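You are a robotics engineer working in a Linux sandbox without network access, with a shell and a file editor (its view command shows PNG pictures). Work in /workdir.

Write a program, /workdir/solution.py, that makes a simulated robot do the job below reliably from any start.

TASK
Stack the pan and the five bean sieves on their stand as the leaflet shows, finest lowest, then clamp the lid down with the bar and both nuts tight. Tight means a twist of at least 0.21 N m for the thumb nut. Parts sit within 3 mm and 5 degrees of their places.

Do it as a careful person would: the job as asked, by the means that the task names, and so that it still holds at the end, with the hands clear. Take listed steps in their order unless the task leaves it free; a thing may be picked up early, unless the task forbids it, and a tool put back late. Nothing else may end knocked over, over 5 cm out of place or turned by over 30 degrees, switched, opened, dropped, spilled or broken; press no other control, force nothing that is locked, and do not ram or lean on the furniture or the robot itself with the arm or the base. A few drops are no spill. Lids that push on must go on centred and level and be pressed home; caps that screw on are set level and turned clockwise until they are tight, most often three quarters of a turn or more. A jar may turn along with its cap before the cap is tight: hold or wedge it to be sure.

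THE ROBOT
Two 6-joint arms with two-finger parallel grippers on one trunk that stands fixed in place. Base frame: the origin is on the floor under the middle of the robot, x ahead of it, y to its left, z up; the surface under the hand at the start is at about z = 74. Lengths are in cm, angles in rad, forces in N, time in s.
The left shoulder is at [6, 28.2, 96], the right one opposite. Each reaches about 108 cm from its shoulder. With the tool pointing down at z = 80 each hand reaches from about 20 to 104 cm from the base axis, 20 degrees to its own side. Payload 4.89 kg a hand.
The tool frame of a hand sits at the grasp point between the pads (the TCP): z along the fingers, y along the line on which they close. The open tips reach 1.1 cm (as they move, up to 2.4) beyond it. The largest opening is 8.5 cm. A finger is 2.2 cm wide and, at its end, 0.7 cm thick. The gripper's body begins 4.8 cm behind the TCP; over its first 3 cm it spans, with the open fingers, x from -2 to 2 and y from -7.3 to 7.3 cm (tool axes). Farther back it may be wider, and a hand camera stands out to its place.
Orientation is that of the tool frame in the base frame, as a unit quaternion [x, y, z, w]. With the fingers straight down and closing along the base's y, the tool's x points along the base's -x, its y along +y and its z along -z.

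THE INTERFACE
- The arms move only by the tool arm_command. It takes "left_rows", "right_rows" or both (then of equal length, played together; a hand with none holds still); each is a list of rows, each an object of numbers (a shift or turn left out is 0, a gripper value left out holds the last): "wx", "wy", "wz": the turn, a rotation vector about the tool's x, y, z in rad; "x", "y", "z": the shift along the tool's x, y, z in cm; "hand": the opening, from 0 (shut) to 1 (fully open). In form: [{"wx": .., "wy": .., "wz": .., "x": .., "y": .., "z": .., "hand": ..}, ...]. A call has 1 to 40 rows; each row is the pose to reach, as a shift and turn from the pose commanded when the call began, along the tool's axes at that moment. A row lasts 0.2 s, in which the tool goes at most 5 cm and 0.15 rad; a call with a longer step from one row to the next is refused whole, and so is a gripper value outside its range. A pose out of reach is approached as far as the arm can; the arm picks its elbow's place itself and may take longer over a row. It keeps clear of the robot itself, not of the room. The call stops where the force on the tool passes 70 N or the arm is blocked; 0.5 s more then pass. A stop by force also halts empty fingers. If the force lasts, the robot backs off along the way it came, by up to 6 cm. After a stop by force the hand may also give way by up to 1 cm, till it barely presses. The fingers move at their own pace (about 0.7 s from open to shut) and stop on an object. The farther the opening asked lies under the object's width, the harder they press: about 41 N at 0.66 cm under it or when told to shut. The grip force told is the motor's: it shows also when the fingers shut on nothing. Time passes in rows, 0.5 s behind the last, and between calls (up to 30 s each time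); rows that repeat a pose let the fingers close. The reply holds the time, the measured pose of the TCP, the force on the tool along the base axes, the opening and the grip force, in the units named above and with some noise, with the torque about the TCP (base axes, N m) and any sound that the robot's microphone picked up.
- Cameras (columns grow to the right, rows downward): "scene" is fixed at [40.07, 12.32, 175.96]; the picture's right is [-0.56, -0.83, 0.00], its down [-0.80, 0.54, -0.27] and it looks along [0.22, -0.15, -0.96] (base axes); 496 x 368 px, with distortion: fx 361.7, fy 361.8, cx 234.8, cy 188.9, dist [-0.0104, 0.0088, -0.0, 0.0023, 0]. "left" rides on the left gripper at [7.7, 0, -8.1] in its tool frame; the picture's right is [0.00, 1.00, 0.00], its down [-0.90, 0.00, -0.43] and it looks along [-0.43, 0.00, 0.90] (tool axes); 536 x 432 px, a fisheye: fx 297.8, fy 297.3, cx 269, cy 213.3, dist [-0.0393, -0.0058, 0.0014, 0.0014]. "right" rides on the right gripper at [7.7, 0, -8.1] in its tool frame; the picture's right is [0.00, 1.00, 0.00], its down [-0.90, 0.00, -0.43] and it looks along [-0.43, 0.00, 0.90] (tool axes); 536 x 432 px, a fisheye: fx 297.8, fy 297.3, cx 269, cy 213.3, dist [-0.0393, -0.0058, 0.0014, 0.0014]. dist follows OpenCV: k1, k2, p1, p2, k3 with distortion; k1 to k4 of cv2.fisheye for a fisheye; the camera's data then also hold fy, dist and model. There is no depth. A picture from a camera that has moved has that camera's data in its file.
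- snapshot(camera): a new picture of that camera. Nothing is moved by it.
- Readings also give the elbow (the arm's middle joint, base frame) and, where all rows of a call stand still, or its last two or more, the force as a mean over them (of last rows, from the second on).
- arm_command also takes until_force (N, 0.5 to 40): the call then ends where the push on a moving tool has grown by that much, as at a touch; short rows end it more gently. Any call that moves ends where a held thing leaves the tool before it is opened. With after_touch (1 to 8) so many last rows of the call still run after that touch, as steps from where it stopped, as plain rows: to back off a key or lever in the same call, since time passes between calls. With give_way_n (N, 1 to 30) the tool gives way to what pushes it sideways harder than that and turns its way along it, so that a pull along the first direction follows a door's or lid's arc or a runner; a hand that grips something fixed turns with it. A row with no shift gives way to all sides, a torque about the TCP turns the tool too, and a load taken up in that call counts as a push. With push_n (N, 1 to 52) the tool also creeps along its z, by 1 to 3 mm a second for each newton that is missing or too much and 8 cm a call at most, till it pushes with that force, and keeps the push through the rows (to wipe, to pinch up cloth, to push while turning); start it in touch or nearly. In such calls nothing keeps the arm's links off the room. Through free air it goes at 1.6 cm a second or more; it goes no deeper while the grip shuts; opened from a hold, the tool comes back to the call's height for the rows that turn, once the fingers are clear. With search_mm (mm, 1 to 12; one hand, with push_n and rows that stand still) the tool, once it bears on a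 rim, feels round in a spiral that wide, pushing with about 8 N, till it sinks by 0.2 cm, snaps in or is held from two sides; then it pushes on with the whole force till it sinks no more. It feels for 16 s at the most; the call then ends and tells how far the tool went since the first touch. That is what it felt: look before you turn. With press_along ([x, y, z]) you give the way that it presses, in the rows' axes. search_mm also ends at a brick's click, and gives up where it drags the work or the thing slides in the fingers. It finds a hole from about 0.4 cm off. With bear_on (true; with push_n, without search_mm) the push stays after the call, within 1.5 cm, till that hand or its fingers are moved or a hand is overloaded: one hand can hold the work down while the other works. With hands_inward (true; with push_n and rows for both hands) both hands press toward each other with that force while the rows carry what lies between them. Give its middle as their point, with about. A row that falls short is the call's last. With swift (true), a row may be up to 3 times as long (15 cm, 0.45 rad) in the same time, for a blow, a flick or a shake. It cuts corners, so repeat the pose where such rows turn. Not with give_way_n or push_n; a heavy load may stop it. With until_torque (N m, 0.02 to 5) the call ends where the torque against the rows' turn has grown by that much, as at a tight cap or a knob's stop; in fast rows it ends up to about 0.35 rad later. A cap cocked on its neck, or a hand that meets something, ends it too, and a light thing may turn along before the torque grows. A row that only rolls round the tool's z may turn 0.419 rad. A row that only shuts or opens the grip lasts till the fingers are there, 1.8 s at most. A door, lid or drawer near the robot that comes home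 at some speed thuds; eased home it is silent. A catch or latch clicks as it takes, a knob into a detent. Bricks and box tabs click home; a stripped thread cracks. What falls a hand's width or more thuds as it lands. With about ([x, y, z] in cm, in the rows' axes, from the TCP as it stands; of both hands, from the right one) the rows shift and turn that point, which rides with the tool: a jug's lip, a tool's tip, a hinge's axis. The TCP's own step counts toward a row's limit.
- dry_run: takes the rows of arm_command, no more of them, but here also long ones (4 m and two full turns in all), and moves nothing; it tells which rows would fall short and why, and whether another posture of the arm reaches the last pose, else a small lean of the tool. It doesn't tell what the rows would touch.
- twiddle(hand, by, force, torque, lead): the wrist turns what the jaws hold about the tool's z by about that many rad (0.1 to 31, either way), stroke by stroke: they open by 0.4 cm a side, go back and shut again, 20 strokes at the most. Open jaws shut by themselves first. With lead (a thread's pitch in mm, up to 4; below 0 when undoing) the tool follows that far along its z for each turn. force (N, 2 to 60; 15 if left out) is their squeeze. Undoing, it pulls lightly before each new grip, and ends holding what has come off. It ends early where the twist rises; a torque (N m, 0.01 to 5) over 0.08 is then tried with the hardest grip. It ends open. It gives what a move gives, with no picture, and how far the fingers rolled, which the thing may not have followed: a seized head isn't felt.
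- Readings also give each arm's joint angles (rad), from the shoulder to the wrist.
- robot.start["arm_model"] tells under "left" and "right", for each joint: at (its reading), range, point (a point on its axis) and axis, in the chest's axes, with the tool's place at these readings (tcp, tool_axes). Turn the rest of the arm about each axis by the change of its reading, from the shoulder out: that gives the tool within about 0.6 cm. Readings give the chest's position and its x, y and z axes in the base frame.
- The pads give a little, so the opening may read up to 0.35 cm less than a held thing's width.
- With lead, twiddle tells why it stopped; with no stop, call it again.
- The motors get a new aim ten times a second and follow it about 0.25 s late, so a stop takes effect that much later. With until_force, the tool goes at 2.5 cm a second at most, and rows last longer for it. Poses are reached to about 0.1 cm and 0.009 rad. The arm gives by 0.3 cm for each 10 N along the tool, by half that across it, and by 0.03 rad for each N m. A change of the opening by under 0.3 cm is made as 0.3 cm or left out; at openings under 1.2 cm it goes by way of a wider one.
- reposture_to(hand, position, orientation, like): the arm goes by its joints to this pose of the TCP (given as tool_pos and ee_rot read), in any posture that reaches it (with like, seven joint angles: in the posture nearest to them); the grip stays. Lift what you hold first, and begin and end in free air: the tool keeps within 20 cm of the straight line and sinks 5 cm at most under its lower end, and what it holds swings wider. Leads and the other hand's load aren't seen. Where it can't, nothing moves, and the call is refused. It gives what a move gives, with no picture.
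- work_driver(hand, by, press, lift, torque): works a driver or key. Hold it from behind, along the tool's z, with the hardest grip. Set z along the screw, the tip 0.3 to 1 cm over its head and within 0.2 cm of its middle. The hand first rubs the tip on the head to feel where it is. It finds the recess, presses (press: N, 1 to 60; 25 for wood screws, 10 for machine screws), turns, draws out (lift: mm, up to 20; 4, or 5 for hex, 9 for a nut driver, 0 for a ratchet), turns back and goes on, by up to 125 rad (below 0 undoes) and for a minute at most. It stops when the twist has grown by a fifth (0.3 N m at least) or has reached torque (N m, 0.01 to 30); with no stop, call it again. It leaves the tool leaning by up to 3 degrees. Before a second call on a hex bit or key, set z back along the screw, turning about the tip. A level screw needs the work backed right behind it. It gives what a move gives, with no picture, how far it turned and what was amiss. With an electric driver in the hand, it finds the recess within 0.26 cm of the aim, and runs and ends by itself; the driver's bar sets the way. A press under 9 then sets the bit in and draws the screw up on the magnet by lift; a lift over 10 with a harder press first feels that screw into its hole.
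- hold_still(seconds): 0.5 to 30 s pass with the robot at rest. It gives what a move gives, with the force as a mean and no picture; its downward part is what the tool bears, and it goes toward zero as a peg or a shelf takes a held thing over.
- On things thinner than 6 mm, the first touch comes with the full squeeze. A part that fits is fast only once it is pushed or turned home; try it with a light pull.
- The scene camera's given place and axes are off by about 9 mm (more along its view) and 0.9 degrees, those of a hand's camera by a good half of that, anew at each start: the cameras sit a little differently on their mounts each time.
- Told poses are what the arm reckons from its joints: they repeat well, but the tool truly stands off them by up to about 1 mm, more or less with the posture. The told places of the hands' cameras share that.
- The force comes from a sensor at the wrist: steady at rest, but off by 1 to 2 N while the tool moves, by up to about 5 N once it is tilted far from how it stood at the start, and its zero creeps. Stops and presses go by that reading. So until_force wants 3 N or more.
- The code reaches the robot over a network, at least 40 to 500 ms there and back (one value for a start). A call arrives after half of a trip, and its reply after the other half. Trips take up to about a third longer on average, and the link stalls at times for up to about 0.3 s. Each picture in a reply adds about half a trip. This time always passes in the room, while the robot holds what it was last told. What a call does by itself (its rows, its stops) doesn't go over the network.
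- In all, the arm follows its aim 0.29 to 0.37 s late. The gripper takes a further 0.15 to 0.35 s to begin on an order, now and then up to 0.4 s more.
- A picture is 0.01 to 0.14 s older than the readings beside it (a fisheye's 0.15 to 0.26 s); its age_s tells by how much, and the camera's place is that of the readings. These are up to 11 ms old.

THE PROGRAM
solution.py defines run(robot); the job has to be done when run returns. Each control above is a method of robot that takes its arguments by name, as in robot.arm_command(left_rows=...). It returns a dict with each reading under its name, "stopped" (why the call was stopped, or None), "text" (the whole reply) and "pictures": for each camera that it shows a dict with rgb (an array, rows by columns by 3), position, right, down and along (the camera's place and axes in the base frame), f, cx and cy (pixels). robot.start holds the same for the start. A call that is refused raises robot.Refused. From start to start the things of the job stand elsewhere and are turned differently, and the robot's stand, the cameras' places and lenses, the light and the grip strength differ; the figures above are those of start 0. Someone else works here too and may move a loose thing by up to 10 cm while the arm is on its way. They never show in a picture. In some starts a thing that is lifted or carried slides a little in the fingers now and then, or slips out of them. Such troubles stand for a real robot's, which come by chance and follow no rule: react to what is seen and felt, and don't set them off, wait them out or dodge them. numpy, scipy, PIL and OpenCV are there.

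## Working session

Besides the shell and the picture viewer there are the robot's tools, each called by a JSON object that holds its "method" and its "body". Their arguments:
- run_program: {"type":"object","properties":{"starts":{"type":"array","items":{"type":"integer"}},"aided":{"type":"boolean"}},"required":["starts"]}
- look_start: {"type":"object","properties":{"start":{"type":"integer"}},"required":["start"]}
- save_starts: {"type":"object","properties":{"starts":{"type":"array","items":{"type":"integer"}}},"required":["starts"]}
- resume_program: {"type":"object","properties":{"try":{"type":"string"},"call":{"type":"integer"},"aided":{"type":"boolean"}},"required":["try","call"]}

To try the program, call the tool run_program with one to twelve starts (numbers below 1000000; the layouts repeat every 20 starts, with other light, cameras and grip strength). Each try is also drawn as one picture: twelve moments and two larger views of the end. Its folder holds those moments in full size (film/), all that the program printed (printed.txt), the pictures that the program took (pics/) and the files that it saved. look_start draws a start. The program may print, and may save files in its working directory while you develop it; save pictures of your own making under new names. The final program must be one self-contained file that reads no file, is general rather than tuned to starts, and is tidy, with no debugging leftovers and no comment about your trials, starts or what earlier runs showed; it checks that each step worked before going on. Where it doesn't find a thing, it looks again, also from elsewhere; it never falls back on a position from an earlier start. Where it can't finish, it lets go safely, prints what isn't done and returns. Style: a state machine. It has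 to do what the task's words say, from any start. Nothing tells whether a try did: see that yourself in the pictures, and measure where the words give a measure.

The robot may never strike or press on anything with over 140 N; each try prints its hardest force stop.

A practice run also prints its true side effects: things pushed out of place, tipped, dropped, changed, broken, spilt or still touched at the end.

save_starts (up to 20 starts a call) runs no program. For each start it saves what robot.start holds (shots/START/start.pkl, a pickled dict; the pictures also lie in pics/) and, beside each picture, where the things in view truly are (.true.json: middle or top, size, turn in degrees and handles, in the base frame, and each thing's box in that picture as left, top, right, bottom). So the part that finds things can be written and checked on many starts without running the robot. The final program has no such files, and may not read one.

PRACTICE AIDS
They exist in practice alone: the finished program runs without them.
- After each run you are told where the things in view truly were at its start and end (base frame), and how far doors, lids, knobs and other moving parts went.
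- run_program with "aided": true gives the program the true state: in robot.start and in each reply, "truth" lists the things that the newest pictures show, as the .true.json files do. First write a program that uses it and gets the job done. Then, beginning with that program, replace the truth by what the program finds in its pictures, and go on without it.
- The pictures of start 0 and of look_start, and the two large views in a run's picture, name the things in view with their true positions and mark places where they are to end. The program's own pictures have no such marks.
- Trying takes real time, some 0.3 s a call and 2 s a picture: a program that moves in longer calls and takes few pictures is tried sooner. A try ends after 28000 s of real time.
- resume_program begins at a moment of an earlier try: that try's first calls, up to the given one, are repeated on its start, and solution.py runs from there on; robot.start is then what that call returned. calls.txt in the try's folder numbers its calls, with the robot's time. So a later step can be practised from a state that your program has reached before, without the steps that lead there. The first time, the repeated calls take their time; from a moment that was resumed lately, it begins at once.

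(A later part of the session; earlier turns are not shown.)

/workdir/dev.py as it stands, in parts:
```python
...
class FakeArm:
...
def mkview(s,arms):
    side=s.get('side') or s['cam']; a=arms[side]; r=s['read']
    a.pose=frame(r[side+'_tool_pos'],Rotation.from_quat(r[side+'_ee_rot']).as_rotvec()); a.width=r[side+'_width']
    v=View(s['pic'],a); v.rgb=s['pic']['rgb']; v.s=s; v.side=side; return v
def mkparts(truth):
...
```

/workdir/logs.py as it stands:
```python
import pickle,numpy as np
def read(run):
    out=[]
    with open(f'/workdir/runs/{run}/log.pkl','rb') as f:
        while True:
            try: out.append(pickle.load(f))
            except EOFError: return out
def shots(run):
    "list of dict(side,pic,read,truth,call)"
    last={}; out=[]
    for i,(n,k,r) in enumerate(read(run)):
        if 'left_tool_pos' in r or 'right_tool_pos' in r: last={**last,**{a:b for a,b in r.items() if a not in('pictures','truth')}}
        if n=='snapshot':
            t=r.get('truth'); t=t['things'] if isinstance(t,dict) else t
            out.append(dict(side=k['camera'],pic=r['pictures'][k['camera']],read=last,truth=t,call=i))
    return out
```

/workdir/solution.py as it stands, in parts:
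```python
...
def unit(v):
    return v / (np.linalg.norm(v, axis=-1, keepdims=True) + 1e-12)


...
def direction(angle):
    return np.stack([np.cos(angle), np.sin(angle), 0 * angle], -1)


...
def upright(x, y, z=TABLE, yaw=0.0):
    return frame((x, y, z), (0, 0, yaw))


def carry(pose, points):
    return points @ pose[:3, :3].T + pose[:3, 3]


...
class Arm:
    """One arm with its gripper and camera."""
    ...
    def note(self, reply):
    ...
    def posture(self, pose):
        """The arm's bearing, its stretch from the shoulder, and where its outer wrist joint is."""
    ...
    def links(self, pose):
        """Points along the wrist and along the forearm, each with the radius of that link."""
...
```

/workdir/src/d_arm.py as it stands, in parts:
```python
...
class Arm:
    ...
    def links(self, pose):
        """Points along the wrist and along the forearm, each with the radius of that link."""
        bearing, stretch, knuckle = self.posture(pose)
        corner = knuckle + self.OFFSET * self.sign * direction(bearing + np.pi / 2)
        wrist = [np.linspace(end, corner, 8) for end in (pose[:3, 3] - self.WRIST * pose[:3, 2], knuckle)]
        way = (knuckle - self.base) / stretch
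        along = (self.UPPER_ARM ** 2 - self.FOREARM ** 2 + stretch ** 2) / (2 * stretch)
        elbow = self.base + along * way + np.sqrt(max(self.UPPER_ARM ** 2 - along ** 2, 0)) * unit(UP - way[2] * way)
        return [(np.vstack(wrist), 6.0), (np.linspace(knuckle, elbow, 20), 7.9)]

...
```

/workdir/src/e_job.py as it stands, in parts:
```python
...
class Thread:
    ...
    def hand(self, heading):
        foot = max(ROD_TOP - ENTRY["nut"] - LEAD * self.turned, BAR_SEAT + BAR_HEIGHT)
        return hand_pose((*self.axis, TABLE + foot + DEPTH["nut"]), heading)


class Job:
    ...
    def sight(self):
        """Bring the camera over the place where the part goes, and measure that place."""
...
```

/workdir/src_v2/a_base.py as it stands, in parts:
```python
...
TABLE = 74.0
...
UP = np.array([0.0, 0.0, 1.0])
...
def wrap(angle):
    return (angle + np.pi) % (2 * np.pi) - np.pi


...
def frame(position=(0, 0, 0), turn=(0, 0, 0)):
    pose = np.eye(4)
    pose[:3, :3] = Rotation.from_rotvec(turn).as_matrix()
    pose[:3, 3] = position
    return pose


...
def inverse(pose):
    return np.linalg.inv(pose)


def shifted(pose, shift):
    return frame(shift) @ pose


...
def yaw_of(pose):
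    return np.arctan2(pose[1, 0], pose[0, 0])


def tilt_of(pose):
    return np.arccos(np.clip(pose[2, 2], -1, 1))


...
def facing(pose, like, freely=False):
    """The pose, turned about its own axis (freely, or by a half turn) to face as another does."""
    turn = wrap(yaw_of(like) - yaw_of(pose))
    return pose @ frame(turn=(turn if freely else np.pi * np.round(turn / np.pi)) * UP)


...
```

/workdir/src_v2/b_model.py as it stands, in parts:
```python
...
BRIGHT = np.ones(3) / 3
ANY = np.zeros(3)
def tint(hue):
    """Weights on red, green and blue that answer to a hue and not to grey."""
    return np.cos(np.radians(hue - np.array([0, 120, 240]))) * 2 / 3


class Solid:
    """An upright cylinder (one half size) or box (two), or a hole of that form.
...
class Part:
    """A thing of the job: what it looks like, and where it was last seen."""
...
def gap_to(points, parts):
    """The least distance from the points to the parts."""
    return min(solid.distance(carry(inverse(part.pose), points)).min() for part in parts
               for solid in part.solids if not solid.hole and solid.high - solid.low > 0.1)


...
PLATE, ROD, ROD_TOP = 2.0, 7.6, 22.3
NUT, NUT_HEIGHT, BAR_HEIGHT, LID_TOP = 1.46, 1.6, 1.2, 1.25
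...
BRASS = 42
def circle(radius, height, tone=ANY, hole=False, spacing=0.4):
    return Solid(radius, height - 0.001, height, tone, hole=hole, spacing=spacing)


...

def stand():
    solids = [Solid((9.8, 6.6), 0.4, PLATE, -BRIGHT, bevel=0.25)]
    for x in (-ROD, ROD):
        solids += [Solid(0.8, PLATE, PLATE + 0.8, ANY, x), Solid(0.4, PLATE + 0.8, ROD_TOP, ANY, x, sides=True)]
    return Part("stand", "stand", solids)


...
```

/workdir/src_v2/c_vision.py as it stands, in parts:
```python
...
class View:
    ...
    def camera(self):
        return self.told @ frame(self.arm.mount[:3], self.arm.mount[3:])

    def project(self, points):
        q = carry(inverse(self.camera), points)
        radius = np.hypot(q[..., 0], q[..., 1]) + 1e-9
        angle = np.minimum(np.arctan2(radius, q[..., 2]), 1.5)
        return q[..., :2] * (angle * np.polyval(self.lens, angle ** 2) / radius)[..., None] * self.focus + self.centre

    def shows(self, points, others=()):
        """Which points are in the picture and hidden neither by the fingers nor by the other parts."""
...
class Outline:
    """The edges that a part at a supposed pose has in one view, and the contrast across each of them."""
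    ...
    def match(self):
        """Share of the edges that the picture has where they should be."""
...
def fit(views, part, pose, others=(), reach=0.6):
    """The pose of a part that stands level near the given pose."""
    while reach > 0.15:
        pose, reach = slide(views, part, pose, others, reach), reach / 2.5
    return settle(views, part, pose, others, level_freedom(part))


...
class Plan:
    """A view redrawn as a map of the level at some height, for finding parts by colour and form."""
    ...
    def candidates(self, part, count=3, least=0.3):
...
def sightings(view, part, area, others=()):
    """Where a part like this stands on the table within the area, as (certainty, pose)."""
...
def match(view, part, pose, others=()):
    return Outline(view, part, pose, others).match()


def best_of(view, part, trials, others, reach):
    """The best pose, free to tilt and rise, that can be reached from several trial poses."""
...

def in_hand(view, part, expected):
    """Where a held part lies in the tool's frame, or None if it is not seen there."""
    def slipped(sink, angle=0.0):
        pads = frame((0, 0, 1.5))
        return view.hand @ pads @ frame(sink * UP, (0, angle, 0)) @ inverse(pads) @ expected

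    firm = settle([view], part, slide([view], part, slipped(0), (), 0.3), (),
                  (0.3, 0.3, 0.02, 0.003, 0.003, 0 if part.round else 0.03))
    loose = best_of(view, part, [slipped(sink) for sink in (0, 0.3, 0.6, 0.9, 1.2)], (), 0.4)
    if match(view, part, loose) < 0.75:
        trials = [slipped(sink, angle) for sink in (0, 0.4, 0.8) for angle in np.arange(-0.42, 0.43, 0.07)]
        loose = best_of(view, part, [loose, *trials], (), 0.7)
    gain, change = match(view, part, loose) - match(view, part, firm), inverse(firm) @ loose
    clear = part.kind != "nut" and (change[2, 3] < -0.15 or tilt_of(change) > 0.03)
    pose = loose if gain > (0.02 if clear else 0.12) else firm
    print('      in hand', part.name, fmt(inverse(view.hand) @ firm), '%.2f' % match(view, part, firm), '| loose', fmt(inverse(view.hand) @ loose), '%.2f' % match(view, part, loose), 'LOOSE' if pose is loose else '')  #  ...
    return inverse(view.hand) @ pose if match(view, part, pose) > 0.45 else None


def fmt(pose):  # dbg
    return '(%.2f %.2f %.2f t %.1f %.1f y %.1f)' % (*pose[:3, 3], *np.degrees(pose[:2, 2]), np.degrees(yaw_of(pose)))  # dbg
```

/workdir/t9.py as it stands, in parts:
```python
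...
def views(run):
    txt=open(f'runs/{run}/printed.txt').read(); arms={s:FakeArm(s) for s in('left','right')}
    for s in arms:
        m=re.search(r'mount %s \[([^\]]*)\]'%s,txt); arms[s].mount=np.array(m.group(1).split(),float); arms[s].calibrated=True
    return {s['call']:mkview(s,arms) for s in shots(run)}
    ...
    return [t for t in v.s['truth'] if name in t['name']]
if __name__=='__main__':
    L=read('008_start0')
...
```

```bash
cd /workdir && cat > t13.py <<'E'
import numpy as np, logs
from solution import *
np.set_printoptions(suppress=True,precision=2,linewidth=200)
for run,calls,sp,full in (('017_start54',(217,218,220,230,231,243,244),(59.7,-13.9,-91),1),('017_start52',(211,212,223,256),(46.3,-21.4,169),1),('012_start27',(62,),(58.1,-21.4,-88),0),('017_start47',(62,),(58.1,-21.4,-88),0),('017_start51',(116,),(57.2,-22.3,-99),0)):
    L=logs.read(run)
    class R: start=L[0][2]
    arm=Arm(R,'right'); S=upright(sp[0],sp[1],74,np.radians(sp[2]))
    for i in calls:
        n,k,r=L[i]
        if 'right_tool_pos' not in r: continue
        arm.note(r); b,st,kn=arm.posture(arm.pose); el=arm.links(arm.pose)[1][0][-1]
        ax=unit(kn-el); lat=direction(b+np.pi/2); dn=np.cross(ax,lat)
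        pts={'rod':carry(S,np.array([[7.6,0,22.3],[-7.6,0,22.3]])),'knob':carry(S,np.array([[0,0,22.1]]))}
        print(run,i,arm.position,kn,'blocked' if r['stopped'] and 'blocked' in r['stopped'] else '')
        for nme,P in pts.items():
            for p in P:
                d=p-kn
                if np.linalg.norm(d)<12: print('      ',nme,'along %.1f lateral %.1f normal %.1f dist %.1f'%(d@ax,d@lat,d@dn,np.linalg.norm(d)))
E
python3 t13.py; sed -n 174,200p runs/017_start54/printed.txt | cut -c1-150
```

```text
017_start54 217 [58.57  1.58 79.77] [ 56.18 -15.09 103.98] 
       rod along 4.9 lateral -7.2 normal -5.9 dist 10.6
       knob along 7.8 lateral -0.6 normal -3.7 dist 8.7
017_start54 218 [58.59  1.85 79.31] [ 55.75 -15.31 103.24] blocked
       rod along 4.9 lateral -7.3 normal -5.0 dist 10.1
       knob along 7.8 lateral -0.6 normal -2.7 dist 8.3
017_start54 220 [58.58  1.85 79.3 ] [ 55.76 -15.27 103.25] 
       rod along 4.9 lateral -7.3 normal -5.0 dist 10.1
       knob along 7.8 lateral -0.7 normal -2.7 dist 8.3
017_start54 230 [58.55  1.66 79.78] [ 56.19 -15.05 103.98] 
       rod along 4.8 lateral -7.3 normal -6.0 dist 10.6
       knob along 7.8 lateral -0.6 normal -3.7 dist 8.7
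017_start54 231 [58.61  1.92 79.29] [ 55.93 -15.14 103.3 ] blocked
       rod along 4.7 lateral -7.3 normal -5.2 dist 10.1
       rod along 10.3 lateral 5.9 normal -0.3 dist 11.9
       knob along 7.7 lateral -0.7 normal -2.9 dist 8.2
017_start54 243 [ 39.95 -45.98 107.92] [ 24.3  -52.74 132.09] 
017_start54 244 [ 39.95 -45.98 107.92] [ 24.3  -52.74 132.09] 
017_start52 211 [54.65 -8.31 79.71] [ 50.37 -24.84 103.93] 
       rod along 8.3 lateral 0.6 normal -2.3 dist 8.6
       knob along 4.1 lateral 4.7 normal -7.2 dist 9.5
017_start52 212 [54.52 -8.3  79.04] [ 49.8  -24.76 103.06] blocked
       rod along 8.0 lateral 0.3 normal -1.1 dist 8.1
       knob along 3.9 lateral 4.4 normal -6.1 dist 8.5
017_start52 223 [54.47 -8.26 78.93] [ 49.79 -24.84 102.96] blocked
       rod along 7.9 lateral 0.4 normal -1.0 dist 8.0
       knob along 3.9 lateral 4.5 normal -6.0 dist 8.4
017_start52 256 [54.33 -8.34 78.71] [ 49.67 -24.93 102.75] blocked
       rod along 7.9 lateral 0.5 normal -0.7 dist 7.9
       knob along 3.9 lateral 4.5 normal -5.7 dist 8.3
012_start27 62 [53.78  2.41 77.81] [ 52.24 -14.44 102.03] 
       rod along 7.7 lateral -2.3 normal -0.5 dist 8.0
       knob along 5.2 lateral -9.0 normal -3.2 dist 10.9
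017_start47 62 [53.76  2.27 77.75] [ 52.08 -14.69 101.91] 
       rod along 7.8 lateral -2.2 normal -0.1 dist 8.1
       knob along 5.4 lateral -8.8 normal -2.9 dist 10.7
017_start51 116 [65.77  5.38 77.8 ] [ 63.51 -11.24 102.07] 
       rod along -2.0 lateral -0.7 normal -8.2 dist 8.5
== accept bar right t 366.0 call 213
== approach bar right t 366.0 call 213
      find first nut 0.91 (58.58 1.58 74.00 t 0.0 0.0 y 0.0)
      grasp right (58.58 1.58 76.80 t 0.0 0.0 y 135.0) moved 0.07 gap 0.77 drag None
== take first nut right t 373.3 call 216
   [218 t=378.9 stopped in row 8 (right hand): the arm was blocked (forearm on something outside); the com]
first nut: the fingers met something on the way down
== recover first nut right t 378.9 call 218
== locate first nut right t 383.8 call 221
      find first nut 0.95 (58.80 1.51 74.00 t 0.0 0.0 y 0.0)
== approach first nut left t 392.1 call 225
      find first nut 0.91 (58.54 1.68 74.00 t 0.0 0.0 y 0.0)
      grasp right (58.54 1.68 76.80 t 0.0 0.0 y -135.0) moved 0.32 gap 0.44 drag None
== take first nut right t 411.9 call 229
   [231 t=417.5 stopped in row 8 (right hand): the arm was blocked (forearm on something outside); the com]
first nut: the fingers met something on the way down
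== recover first nut right t 417.5 call 231
== locate first nut right t 422.4 call 234
      find first nut 0.95 (58.79 1.49 74.00 t 0.0 0.0 y 0.0)
== approach first nut left t 430.7 call 238
      find first nut 0.92 (58.82 1.45 74.00 t 0.0 0.0 y 0.0)
      grasp left (58.82 2.05 77.11 t -0.0 -16.9 y 90.0) moved 0.05 gap 3.40 drag [-7.79422863  4.5         0.        ]
== take first nut left t 447.6 call 241
      grip 2.94 [1.05 0.54 0.09] (58.82 2.05 77.14 t -0.1 -16.9 y 90.1)
== drag_clear first nut left t 454.3 call 244
== approach first nut left t 460.8 call 246
      find first nut 0.90 (50.99 6.19 74.00 t 0.0 0.0 y 0.0)
```

```bash
cd /workdir && sed -i 's/(np.linspace(knuckle, elbow, 20), 7.9)/(np.linspace(knuckle, elbow, 20), 8.2)/' src/d_arm.py && grep -E "left the tool|not in the hand|slipped|not between" runs/0{08,09,10,11,12,13,17}_*/printed.txt | grep -v "\[" | cut -c1-150; echo; grep -c LOOSE runs/01[237]_*/printed.txt | tr '\n' ' '; echo; for d in runs/01[237]_*; do grep LOOSE $d/printed.txt | awk -v d=$d '{k=$3; if(!(k in s)){s[k]=1; print d, $0}}' | cut -c1-170; done
```

```text
runs/008_start2/printed.txt:second nut: the right arm stopped: stopped in row 4 (right hand): the held thing left the tool; the commanded pose is now 
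runs/008_start5/printed.txt:second nut: the right arm stopped: stopped in row 4 (right hand): the held thing left the tool; the commanded pose is now 
runs/012_start38/printed.txt:second nut: the right arm stopped: stopped in row 2 (right hand): the held thing left the tool; the commanded pose is now
runs/013_start25/printed.txt:yellow: the left arm stopped: stopped in row 3 (left hand): the held thing left the tool; the commanded pose is now the m
runs/013_start30/printed.txt:red: the left arm stopped: stopped in row 12 (left hand): the held thing left the tool; the commanded pose is now the mea
runs/013_start33/printed.txt:second nut: the right arm stopped: stopped in row 5 (right hand): the held thing left the tool; the commanded pose is now
runs/017_start47/printed.txt:green: the right arm stopped: stopped in row 6 (right hand): the held thing left the tool; the commanded pose is now the 

runs/012_start21/printed.txt:0 runs/012_start27/printed.txt:0 runs/012_start29/printed.txt:0 runs/012_start38/printed.txt:1 runs/013_start22/printed.txt:0 runs/013_start23/printed.txt:0 runs/013_start24/printed.txt:0 runs/013_start25/printed.txt:2 runs/013_start26/printed.txt:1 runs/013_start28/printed.txt:0 runs/013_start30/printed.txt:1 runs/013_start33/printed.txt:1 runs/017_start40/printed.txt:0 runs/017_start47/printed.txt:2 runs/017_start49/printed.txt:0 runs/017_start51/printed.txt:1 runs/017_start52/printed.txt:0 runs/017_start54/printed.txt:1 runs/017_start55/printed.txt:0 runs/017_start56/printed.txt:0 
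runs/012_start38       in hand yellow (0.09 -4.80 3.76 t -0.3 0.1 y -74.7) 0.65 | loose (-0.04 -5.11 4.15 t 0.2 -0.1 y -74.7) 1.00 LOOSE
runs/013_start25       in hand blue (0.02 -4.90 3.77 t 0.1 -0.1 y -90.2) 0.68 | loose (-0.06 -5.14 4.11 t 0.3 0.0 y -90.2) 0.95 LOOSE
runs/013_start25       in hand red (0.05 4.90 3.84 t 0.3 -0.2 y 105.0) 0.49 | loose (-0.02 5.18 4.30 t 0.2 0.2 y 105.0) 0.96 LOOSE
runs/013_start26       in hand pan (0.01 -4.72 3.78 t 0.1 0.2 y -120.2) 0.58 | loose (-0.07 -4.99 4.39 t -0.1 -0.4 y -120.2) 0.93 LOOSE
runs/013_start30       in hand red (-0.06 -4.71 3.83 t 0.0 -0.0 y 179.7) 0.67 | loose (-0.13 -4.91 4.11 t 0.5 -0.2 y 179.7) 0.92 LOOSE
runs/013_start33       in hand bar (-0.01 0.00 2.59 t -0.1 0.1 y -179.9) 0.75 | loose (0.01 0.00 2.79 t 0.4 -0.8 y 179.9) 0.96 LOOSE
runs/017_start47       in hand green (-0.08 -4.90 3.78 t 0.2 -0.2 y -165.1) 0.88 | loose (-0.14 -5.06 4.00 t 0.2 0.4 y -165.1) 0.92 LOOSE
runs/017_start47       in hand red (0.04 -4.72 3.83 t 0.2 -0.3 y -90.2) 0.32 | loose (-0.10 -5.01 4.49 t 0.4 -0.3 y -90.2) 0.92 LOOSE
runs/017_start51       in hand red (-0.08 -4.77 3.74 t 0.1 0.1 y -105.0) 0.55 | loose (-0.22 -5.13 4.13 t 0.7 0.1 y -105.0) 0.71 LOOSE
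runs/017_start54       in hand bar (0.01 0.14 2.57 t -0.2 0.0 y -179.8) 0.95 | loose (0.02 0.17 2.55 t -0.1 -2.2 y -179.8) 0.98 LOOSE
```

```bash
cd /workdir && for d in runs/016_*; do echo "## $d"; grep -E "^DROP|^TRUTH|^LOST|^RECOV" $d/printed.txt | cut -c1-150 | sed 's/ t 0.0 0.0//g'; done | head -150
```

```text
## runs/016_start0
DROP first nut from (41.58 -21.68 74.00 y 0.0) share 0 at [ 41.6 -21.7 103. ] stand (69.08 -9.06 74.00 y 85.8)
TRUTH [([53.2, 0.8, 74.8], [74.0, 75.6], 0), ([54.9, -9.8, 75.0], [73.5, 76.6], 26)]
DROP first nut from (50.50 -12.75 74.00 y 0.0) share 0.41 at [ 55.5 -13.8 103.5] stand (69.08 -9.06 74.00 y 85.8)
TRUTH [([53.2, 0.8, 74.8], [74.0, 75.6], 0), ([44.5, -1.8, 74.8], [74.0, 75.6], 180)]
RECOVERED first nut
DROP second nut from (53.30 0.84 74.00 y 0.0) share 0.24 at [ 56.    0.5 103.5] stand (69.08 -9.06 74.00 y 85.8)
TRUTH [([67.2, -1.6, 77.5], [75.5, 79.5], 90), ([44.5, -1.7, 74.8], [74.0, 75.6], 180)]
LOST second nut
DROP lid from (83.57 -14.51 74.00 y 0.0) share 0.03 at [ 83.5 -14.5 102.7] stand (69.08 -9.06 74.00 y 85.8)
TRUTH [([83.1, -12.8, 75.7], [74.0, 77.5], 0)]
RECOVERED lid
DROP bar from (57.77 -13.54 74.00 y 90.2) share 0.02 at [ 57.7 -13.6 102.2] stand (69.11 -9.06 74.00 y 85.8)
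TRUTH [([57.8, -13.2, 74.6], [74.0, 75.2], 0)]
RECOVERED bar
DROP blue from (71.19 17.82 74.00 y 0.0) share 0 at [ 66.2  18.8 103.5] stand (69.08 -9.05 74.00 y 85.8)
TRUTH [([64.1, 20.9, 75.8], [74.0, 77.6], 0)]
DROP blue from (64.23 21.01 74.00 y 0.0) share 0.5 at [ 70.5   7.7 103.5] stand (69.08 -9.05 74.00 y 85.8)
TRUTH [([71.9, 10.7, 75.8], [74.0, 77.6], 0)]
RECOVERED blue
DROP yellow from (85.78 20.90 74.00 y 0.0) share 0.18 at [ 79.   14.8 103.5] stand (69.06 -8.89 74.00 y 86.0)
TRUTH [([80.8, 17.8, 75.8], [74.0, 77.6], 0)]
DROP yellow from (80.87 17.91 74.00 y 0.0) share 0.41 at [ 72.    9.7 103.5] stand (69.06 -8.89 74.00 y 86.0)
TRUTH [([72.6, 10.7, 79.1], [75.7, 82.6], 16)]
LOST yellow
DROP green from (67.23 -45.98 74.00 y 0.0) share 0.39 at [ 65.1 -28.2 103.5] stand (69.06 -8.89 74.00 y 86.0)
TRUTH [([54.5, -30.8, 75.8], [74.0, 77.6], 0)]
RECOVERED green
DROP red from (55.06 14.62 74.00 y 0.0) share 0.57 at [ 65.4  -3.2 103.5] stand (69.06 -8.89 74.00 y 86.0)
TRUTH [([62.3, 3.1, 76.9], [73.8, 79.9], 13)]
LOST red
## runs/016_start10
DROP first nut from (43.34 -13.54 74.00 y 0.0) share 0 at [ 43.3 -13.5 103.1] stand (60.58 -10.64 74.00 y -0.3)
TRUTH [([43.7, -5.9, 74.8], [74.0, 75.6], 0), ([43.3, -13.5, 74.8], [74.0, 75.6], 0)]
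DROP first nut from (43.34 -13.47 74.00 y 0.0) share 0.42 at [ 46.3 -12.7 103.5] stand (60.58 -10.64 74.00 y -0.3)
TRUTH [([43.7, -5.9, 74.8], [74.0, 75.6], 0), ([51.0, -47.8, 75.5], [73.4, 77.6], 90)]
LOST first nut
DROP second nut from (43.78 -5.87 74.00 y 0.0) share 0.24 at [ 48.7  -6.9 103.5] stand (60.58 -10.64 74.00 y -0.3)
TRUTH [([54.2, -4.5, 76.8], [76.0, 77.6], 0), ([51.0, -47.8, 75.5], [73.4, 77.6], 90)]
LOST second nut
DROP lid from (77.79 -18.40 74.00 y 0.0) share 0.02 at [ 77.8 -18.3 102.8] stand (60.58 -10.64 74.00 y -0.3)
TRUTH [([77.6, -18.2, 75.7], [74.0, 77.5], 0)]
RECOVERED lid
DROP bar from (56.52 -27.21 74.00 y -0.8) share 0.28 at [ 57.3 -24.3 103.5] stand (60.58 -10.64 74.00 y -0.3)
TRUTH [([56.5, -26.0, 74.6], [74.0, 75.2], 0)]
RECOVERED bar
DROP blue from (64.00 6.58 74.00 y 0.0) share 0 at [ 65.2   0.9 103.5] stand (60.56 -10.65 74.00 y -0.3)
TRUTH [([64.9, 2.8, 75.8], [74.0, 77.6], 0)]
DROP blue from (65.05 2.75 74.00 y 0.0) share 0.32 at [ 62.9   4.4 103.5] stand (60.58 -10.65 74.00 y -0.3)
TRUTH [([62.9, 2.6, 75.8], [74.0, 77.6], 0)]
RECOVERED blue
DROP yellow from (84.33 14.36 74.00 y 0.0) share 0.07 at [ 83.   19.4 103.3] stand (60.72 -10.65 74.00 y -0.4)
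TRUTH [([82.7, 19.4, 75.8], [74.0, 77.6], 0)]
DROP yellow from (82.83 19.35 74.00 y 0.0) share 0.35 at [ 74.2  14.7 103.5] stand (60.72 -10.65 74.00 y -0.4)
TRUTH [([74.7, 18.1, 75.8], [74.0, 77.6], 0)]
RECOVERED yellow
DROP green from (55.84 -42.99 74.00 y 0.0) share 0.64 at [ 60.1 -15.5 103.5] stand (60.72 -10.65 74.00 y -0.4)
TRUTH [([59.7, -23.3, 76.8], [73.6, 80.0], 12)]
LOST green
LOST red
## runs/016_start3
DROP first nut from (59.65 -21.51 74.00 y 0.0) share 0 at [ 59.6 -21.5 103. ] stand (64.79 -6.50 74.00 y 91.7)
TRUTH [([59.2, -21.5, 74.8], [74.0, 75.6], 0), ([64.6, -28.6, 74.8], [74.0, 75.6], 0)]
DROP first nut from (59.28 -21.51 74.00 y 0.0) share 0.29 at [ 60.5 -19.9 103.5] stand (64.79 -6.50 74.00 y 91.7)
TRUTH [([50.0, -13.9, 74.8], [74.0, 75.6], 180), ([64.6, -28.6, 74.8], [74.0, 75.6], 0)]
RECOVERED first nut
DROP second nut from (64.65 -28.69 74.00 y 0.0) share 0.16 at [ 64.6 -26.2 103.5] stand (64.79 -6.50 74.00 y 91.7)
TRUTH [([50.0, -14.0, 74.8], [74.0, 75.6], 180), ([54.8, -14.4, 74.8], [74.0, 75.6], 0)]
DROP second nut from (54.80 -20.35 74.00 y 0.0) share 0.57 at [ 60.3  -8.3 103.5] stand (64.79 -6.50 74.00 y 91.7)
TRUTH [([50.0, -14.0, 74.8], [74.0, 75.6], 180), ([58.8, -10.8, 77.1], [75.2, 78.9], 39)]
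LOST second nut
LOST lid
DROP bar from (47.72 -5.50 74.00 y 126.5) share 0.28 at [ 50.1  -4.3 103.5] stand (64.79 -6.50 74.00 y 91.7)
TRUTH [([53.3, -5.0, 76.2], [74.0, 78.5], 10)]
RECOVERED bar
DROP blue from (63.33 24.79 74.00 y 0.0) share 0 at [ 58.2  24.7 103.5] stand (64.80 -6.49 74.00 y 91.7)
TRUTH [([57.2, 25.5, 75.8], [74.0, 77.6], 0)]
DROP blue from (57.26 25.41 74.00 y 0.0) share 0.46 at [ 60.2  10.2 103.5] stand (64.80 -6.49 74.00 y 91.7)
TRUTH [([60.2, 6.0, 78.9], [75.7, 82.2], 15)]
LOST blue
DROP yellow from (77.38 20.11 74.00 y 0.0) share 0.11 at [ 79.   21.6 103.5] stand (64.81 -6.47 74.00 y 91.6)
TRUTH [([80.1, 23.7, 75.8], [74.0, 77.6], 0)]
DROP yellow from (79.97 23.83 74.00 y 0.0) share 0.47 at [ 75.9   9.5 103.5] stand (64.81 -6.47 74.00 y 91.6)
TRUTH [([73.7, 11.2, 77.9], [73.2, 82.6], 30)]
LOST yellow
LOST green
LOST red
## runs/016_start4
DROP first nut from (60.35 -20.63 74.00 y 0.0) share 0 at [ 60.4 -20.6 102.6] stand (63.41 -0.54 74.00 y 82.7)
TRUTH [([53.9, -31.0, 74.8], [74.0, 75.6], 0), ([64.4, -37.6, 74.8], [74.0, 75.6], 0)]
DROP first nut from (64.41 -37.59 74.00 y 0.0) share 0.5 at [ 63.3 -21.7 103.5] stand (63.41 -0.54 74.00 y 82.7)
TRUTH [([53.9, -31.0, 74.8], [74.0, 75.6], 0), ([63.1, -21.9, 74.8], [74.0, 75.6], 0)]
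RECOVERED first nut
DROP second nut from (53.96 -31.02 74.00 y 0.0) share 0.01 at [ 53.9 -31.1 102.4] stand (63.41 -0.54 74.00 y 82.7)
TRUTH [([50.0, -37.4, 74.8], [74.0, 75.6], 0), ([63.1, -21.9, 74.8], [74.0, 75.6], 0)]
DROP second nut from (49.99 -37.40 74.00 y 0.0) share 0.56 at [ 58.  -12.5 103.5] stand (63.41 -0.54 74.00 y 82.7)
TRUTH [([57.9, -12.7, 74.8], [74.0, 75.6], 0), ([63.1, -21.9, 74.8], [74.0, 75.6], 0)]
RECOVERED second nut
DROP lid from (78.46 -9.50 74.00 y 0.0) share 0.11 at [ 78.1  -9.2 103.5] stand (63.41 -0.54 74.00 y 82.7)
TRUTH [([77.7, -8.3, 75.7], [74.0, 77.5], 0)]
RECOVERED lid
DROP bar from (42.52 -10.31 74.00 y 90.1) share 0.12 at [ 42.5 -10.3 102.6] stand (63.42 -0.52 74.00 y 82.8)
TRUTH [([40.6, -10.7, 74.6], [74.0, 75.2], 0)]
RECOVERED bar
DROP blue from (63.82 23.71 74.00 y 0.0) share 0 at [ 59.3  20.8 103.5] stand (63.42 -0.52 74.00 y 82.8)
TRUTH [([40.0, 51.1, 106.1], [104.3, 107.9], 0)]
LOST blue
DROP yellow from (77.18 24.03 74.00 y 0.0) share 0.0 at [ 80.7  27.4 103.5] stand (63.42 -0.52 74.00 y 82.8)
TRUTH [([80.0, 26.2, 75.8], [74.0, 77.6], 0)]
DROP yellow from (79.90 26.05 74.00 y 0.0) share 0.57 at [ 74.2  11.4 103.5] stand (63.42 -0.52 74.00 y 82.8)
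TRUTH [([63.1, 15.2, 75.8], [74.0, 77.6], 0)]
LOST yellow
DROP green from (73.40 -41.42 74.00 y 0.0) share 0.53 at [ 64.1 -19.1 103.5] stand (63.32 -0.66 74.00 y 82.8)
TRUTH [([69.3, -24.3, 79.3], [74.2, 84.5], 28)]
LOST green
DROP red from (38.16 11.13 74.00 y 0.0) share 0.68 at [ 54.   -1.7 103.5] stand (63.32 -0.66 74.00 y 82.8)
TRUTH [([53.1, 2.1, 76.9], [73.3, 80.4], 14)]
LOST red
```

```bash
cd /workdir && cat > t15.py <<'E'
from dev import *
import re
def cal(run):
    arms={s:FakeArm(s) for s in('left','right')}
    for m in re.finditer(r'mount (\w+) \[([^\]]+)\]',open(f'runs/{run}/printed.txt').read()):
        arms[m[1]].mount=np.array(m[2].split(),float); arms[m[1]].calibrated=True
    return arms
if __name__=='__main__':
  tiles=[];seen={}
  for run in ('016_start0','016_start3','016_start10','016_start4'):
    arms=cal(run)
    for s in shots(run):
        if s['side']=='scene': continue
        v=mkview(s,arms)
        for t in s['truth']:
            if 'nut' in t['name']:
                c=np.array(t['centre']); d=np.linalg.norm(c-v.camera[:3,3])
                if not v.shows(c[None])[0] or c[2]>80: continue
                key=(run,t['tilt'],round(c[0]),round(c[1]),c[2]) if (t['tilt'] or c[2]>75) else (run,0)
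                seen.setdefault(key,[]).append((d,s['call'],v,c))
  for key,l in seen.items():
    l.sort(key=lambda e:e[0]); 
    for d,call,v,c in [l[0],l[len(l)//3]]:
        u=v.project(c[None])[0]; r=3.5*298/d
        M=np.array([[r/80,0,u[0]-r],[0,r/80,u[1]-r]])
        im=cv2.warpAffine(v.rgb[...,::-1],M,(160,160),flags=cv2.INTER_CUBIC|cv2.WARP_INVERSE_MAP)
        cv2.putText(im,'%s c%d t%d d%.0f z%.1f'%(key[0][9:],call,key[1],d,c[2]),(2,12),0,0.38,(0,0,255),1); tiles.append(im)
  while len(tiles)%8: tiles.append(tiles[0]*0)
  cv2.imwrite('v/nuts.png',np.vstack([np.hstack(tiles[i:i+8]) for i in range(0,len(tiles),8)]))
  print(shots('016_start0')[-1]['truth'][0])
E
python3 t15.py
```

```text
{'name': 'sieve stand', 'centre': [69.0, -9.0, 85.1], 'size': [19.6, 13.2, 22.3], 'yaw': -94.0, 'tilt': 0, 'foot_top_z': [74.0, 96.3]}
```

View /workdir/v/nuts.png

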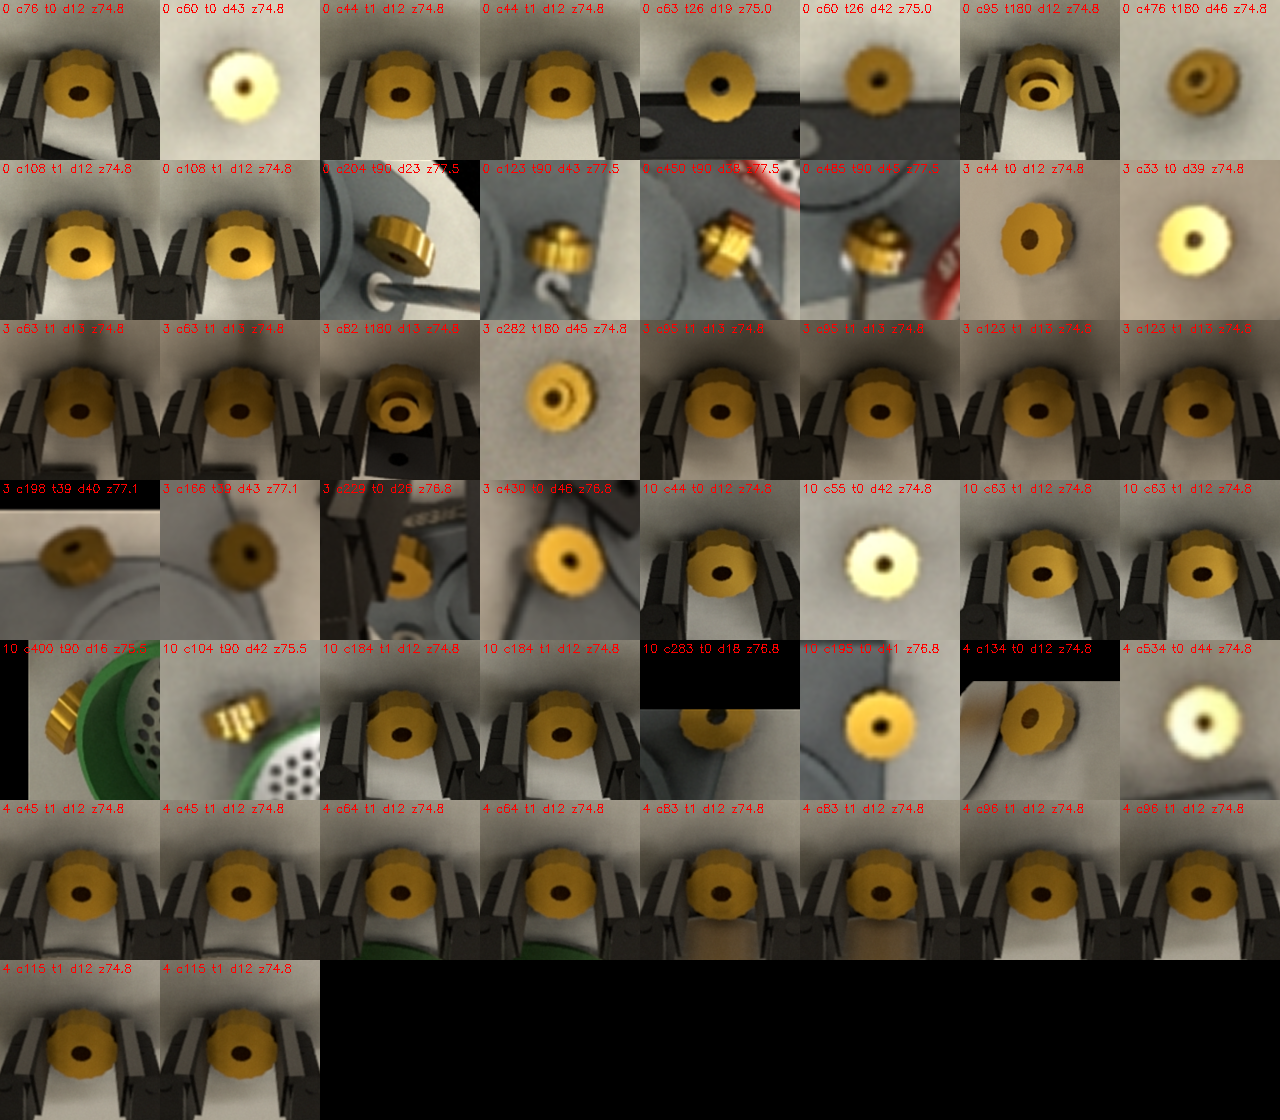

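```bash
cd /workdir && python3 - <<'E'
p='src/a_base.py'; s=open(p).read()
old=s[s.index("    turn = wrap(yaw_of(like) - yaw_of(pose))"):s.index("    return pose @ frame(turn=(turn if freely")]
s=s.replace(old,'''    change = inverse(pose) @ like
    turn = np.arctan2(change[1, 0] - change[0, 1], change[0, 0] + change[1, 1])
''')
open(p,'w').write(s)

p='src/b_model.py'; s=open(p).read()
old=s[s.index("def stand():"):]
new='''class ToppledNut(Part):
    """A nut on its back or on its side; `lie` is the nut's own frame in the upright frame of this."""

    OVER = frame(NUT_HEIGHT * UP, (0, np.pi, 0))
    SIDE = frame((-1.0, 0, NUT), (0, np.pi / 2, 0))

    def __init__(self, lie):
        disc = Solid(NUT, 0, 1.2, tint(BRASS), sides=True, spacing=0.3)
        super().__init__("nut", "nut", [disc, Solid(0.8, 1.2, NUT_HEIGHT, ANY, sides=True, spacing=0.25),
                                        circle(0.42, NUT_HEIGHT, BRIGHT, hole=True)])
        self.top = Part("nut", "nut", [disc, circle(0.42, 1.2, BRIGHT, hole=True)])
        self.lie, self.round = lie, lie is self.OVER

    def edges(self, eye):
        sees_top = carry(inverse(self.lie), eye)[2] > 1.0
        place = self.lie @ (frame(0.4 * UP) if sees_top else self.OVER)
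        points, along, outward, tone = Part.edges(self.top if sees_top else self, carry(inverse(place), eye))
        return carry(place, points), along @ place[:3, :3].T, outward @ place[:3, :3].T, tone


'''
s=s.replace(old,new+old)
open(p,'w').write(s)

p='src/c_vision.py'; s=open(p).read()
old="def in_hand(view, part, expected):"
new='''def along_ray(view, point, height):
    """The point at some height that lies in the same line of sight."""
    eye = view.camera[:3, 3]
    return eye + (point - eye) * (height - eye[2]) / (point[2] - eye[2])


def propped(view, part, area, others):
    """Where a fallen part lies partly or wholly on other things, as (certainty, pose)."""
    body, found = part.solids[0], []
    middle, height = (body.low + body.high) / 2, TABLE + PLATE + body.high * 0.8
    leans = [np.zeros(3), *(tilt * way for tilt in (0.2, 0.4, 0.6) for way in direction(np.arange(8) * np.pi / 4))]
    for likeness, seen in Plan(view, height, area).candidates(part, 2, 0.2):
        trials = []
        for lean in leans:
            about = frame(turn=lean) @ upright(0, 0, -middle, yaw_of(seen))
            rise = -carry(about, body.rim)[:, 2].min()
            trials += [shifted(about, along_ray(view, np.r_[seen[:2, 3], height], TABLE + base + rise)) for base in (0, PLATE)]
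        pose = best_of(view, part, trials, others, 1.0)
        line = Outline(view, part, pose, others)
        print('        propped %.2f' % likeness, fmt(pose), '%.2f %.2f' % (line.share, line.match()))  # dbg
        if line.share > 0.45 and line.match() > 0.6 and all(np.linalg.norm((pose - other.pose)[:3, 3]) > 1.5 for other in others):
            found.append((min(likeness + 0.2, 0.8) * line.match() * line.share ** 0.5, pose))
    return found


def toppled(view, part, area, others):
    """Where a fallen nut lies on the table or the stand's plate, any way up, as (certainty, pose)."""
    back, side, found = ToppledNut(ToppledNut.OVER), ToppledNut(ToppledNut.SIDE), []
    ways = [(part, np.eye(4), 0.0), (back, back.lie, 0.0), *((side, side.lie, k * np.pi / 8) for k in range(16))]
    for likeness, seen in Plan(view, TABLE + 1.2, area, others).candidates(part, 3, 0.15):
        spot = along_ray(view, seen[:3, 3] + 1.2 * UP, TABLE + PLATE + 1.2) - 1.3 * UP
        spot = spot + 0.1 * UP if gap_to(spot[None], others) < 0 else seen[:3, 3]
        lines = [(Outline(view, model, fit([view], model, upright(*spot, yaw), others, 0.6), others), lie) for model, lie, yaw in ways]
        line, lie = max(lines, key=lambda entry: entry[0].match())
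        print('        toppled %.2f' % likeness, fmt(line.pose), '%.2f' % line.share, ' '.join('%.0f' % (100 * l.match()) for l, _ in lines))  # dbg
        if line.share > 0.6 and line.match() > 0.6:
            found.append((min(likeness + 0.2, 0.8) * line.match() * line.share ** 0.5, line.pose @ lie))
    return found


'''
s=s.replace(old,new+old)
open(p,'w').write(s)
E
cat > t16.py <<'E'
from t15 import *
import sys,io,contextlib
def parts_of(truth):
    out=[]
    for t in truth:
        q=mkparts([t])
        if q: q[0].t=t; out.append(q[0])
    return out
if __name__=='__main__':
  done={}
  for run in ('016_start0','016_start3','016_start10','016_start4'):
    arms=cal(run)
    for s in shots(run):
        if s['side']=='scene' or s['call']<40: continue
        v=mkview(s,arms); P=parts_of(s['truth'])
        for p in P:
            t=p.t; c=np.array(t['centre'])
            if (p.kind=='nut')!=(sys.argv[1]=='nut') or p.kind=='stand' or c[2]>81 or v.hand[2,3]<84: continue
            if t['tilt']<5 and not (p.kind=='nut' and c[2]>75): continue
            O=[q for q in P if q is not p and q.t['tilt']<5 and q.t['centre'][2]<90]
            if not v.shows(c[None]+UP,O)[0]: continue
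            key=(run,p.name,t['tilt'],round(c[0])); done[key]=done.get(key,0)+1
            if done[key]>5: continue
            t0=time.time(); buf=io.StringIO(); area=((c[0]-12,c[0]+12),(c[1]-12,c[1]+12))
            with contextlib.redirect_stdout(buf): f=(toppled if p.kind=='nut' else propped)(v,p,area,O)
            lv=sightings(v,p,area,O)
            txt='%s c%d %s tilt %d d%.0f level %s '%(run[9:],s['call'],p.name,t['tilt'],np.linalg.norm(c-v.camera[:3,3]),['%.2f'%e[0] for e in lv])
            for ce,pose in f: txt+=' | %.2f err %s tilt %.0f'%(ce,(carry(pose,UP*{'ring':1.8,'nut':.8,'bar':.6,'lid':1.65}[p.kind])-c).round(1),np.degrees(tilt_of(pose)))
            print(txt,'%.1fs'%(time.time()-t0))
            if not f or p.kind=='nut': print(buf.getvalue().split('\n')[0])
E
python3 t16.py ring
```

```text
0 c341 yellow tilt 16 d38 level []  | 0.76 err [ 0.1  0.2 -0.1] tilt 14 0.6s
0 c344 yellow tilt 16 d42 level []  | 0.76 err [-0.1  0.1  0.3] tilt 18 1.2s
0 c347 yellow tilt 16 d47 level []  | 0.74 err [-0.   0.3  0.4] tilt 17 1.2s
0 c354 yellow tilt 16 d48 level []  | 0.73 err [ 0.2  0.1 -0.1] tilt 15 1.2s
0 c360 yellow tilt 16 d66 level []  1.0s
        propped 1.26 (74.76 13.05 75.09 t -10.9 0.2 y -0.7) 0.37 0.96
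0 c450 red tilt 13 d38 level []  | 0.77 err [ 0.1 -0.1 -0. ] tilt 13 0.7s
0 c453 red tilt 13 d40 level []  | 0.76 err [ 0.2 -0.  -0.2] tilt 12 0.7s
0 c456 red tilt 13 d44 level []  | 0.78 err [ 0.2 -0.  -0.1] tilt 13 1.2s
0 c459 red tilt 13 d55 level []  | 0.79 err [ 0.1 -0.2  0. ] tilt 14 1.2s
0 c462 red tilt 13 d58 level []  | 0.80 err [ 0.2 -0.1 -0. ] tilt 14 1.2s
3 c223 bar tilt 10 d38 level ['0.68', '0.27']  | 0.73 err [ 0. -0. -0.] tilt 11 2.2s
3 c226 bar tilt 10 d41 level ['0.65']  | 0.66 err [ 0.2 -0.  -1.4] tilt 3 | 0.26 err [ 9.3 -2.7 -0.7] tilt 10 2.3s
3 c229 bar tilt 10 d21 level ['0.38']  | 0.48 err [ 2.  -0.7  0.4] tilt 11 | 0.40 err [ 6.7 -2.3  3. ] tilt 36 2.3s
3 c258 bar tilt 10 d49 level ['0.65']  | 0.67 err [-0.2 -0.3 -0.4] tilt 8 2.5s
3 c278 blue tilt 15 d38 level []  | 0.62 err [ 0.1 -0.   0. ] tilt 13 1.4s
3 c278 bar tilt 10 d38 level ['0.68', '0.27']  | 0.73 err [ 0.1 -0.1  0.1] tilt 11 2.5s
3 c282 blue tilt 15 d40 level []  | 0.68 err [-0.1  0.1 -0. ] tilt 14 1.3s
3 c286 blue tilt 15 d44 level []  | 0.51 err [ 0.2  0.5 -0.2] tilt 36 0.8s
3 c289 blue tilt 15 d56 level []  | 0.43 err [ 0.  3. -2.] tilt 10 1.1s
3 c292 blue tilt 15 d57 level []  | 0.73 err [0.1 0.1 0. ] tilt 14 1.2s
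3 c379 yellow tilt 30 d45 level []  | 0.67 err [-0.2 -0.   0.2] tilt 31 1.0s
3 c382 yellow tilt 30 d42 level []  | 0.78 err [-0.1  0.   0.1] tilt 30 1.1s
3 c385 yellow tilt 30 d44 level []  | 0.74 err [-0.   0.1 -0.2] tilt 29 0.6s
3 c388 yellow tilt 30 d48 level []  | 0.80 err [-0.2  0.2  0.3] tilt 31 1.0s
3 c395 yellow tilt 30 d51 level []  | 0.59 err [ 0.2  0.1 -0.3] tilt 29 1.0s
10 c411 green tilt 12 d38 level []  | 0.76 err [-0.  -0.1  0. ] tilt 12 0.6s
10 c414 green tilt 12 d40 level []  | 0.75 err [ 0.  -0.1  0. ] tilt 12 0.7s
10 c417 green tilt 12 d42 level []  | 0.76 err [-0.1 -0.1  0.1] tilt 12 0.7s
10 c420 green tilt 12 d42 level []  | 0.76 err [-0.1 -0.1  0. ] tilt 12 1.3s
10 c423 green tilt 12 d46 level []  | 0.74 err [-0.1 -0.1  0.1] tilt 12 1.2s
4 c403 green tilt 28 d39 level []  | 0.67 err [ 0.  -0.1 -0.1] tilt 28 1.3s
4 c406 green tilt 28 d42 level []  | 0.65 err [ 0.1 -0.2 -0.3] tilt 28 1.3s
4 c409 green tilt 28 d41 level []  | 0.64 err [ 0.   0.1 -0.4] tilt 28 1.2s
4 c412 green tilt 28 d50 level []  0.5s
        propped 0.29 (64.83 -16.67 77.55 t 32.7 -0.3 y 0.0) 0.53 0.14
4 c416 green tilt 28 d57 level []  | 0.58 err [ 0.  -0.4 -0.2] tilt 29 1.2s
4 c480 red tilt 14 d38 level []  | 0.80 err [-0.1 -0.2 -0.1] tilt 13 1.3s
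4 c483 red tilt 14 d41 level []  | 0.80 err [-0.1 -0.2 -0.1] tilt 14 0.7s
4 c486 red tilt 14 d44 level []  | 0.80 err [-0.1 -0.3 -0.1] tilt 14 1.4s
4 c489 red tilt 14 d53 level []  | 0.78 err [0.  0.1 0.4] tilt 15 1.4s
4 c492 red tilt 14 d53 level []  | 0.77 err [-0.1 -0.2 -0. ] tilt 14 1.4s
```

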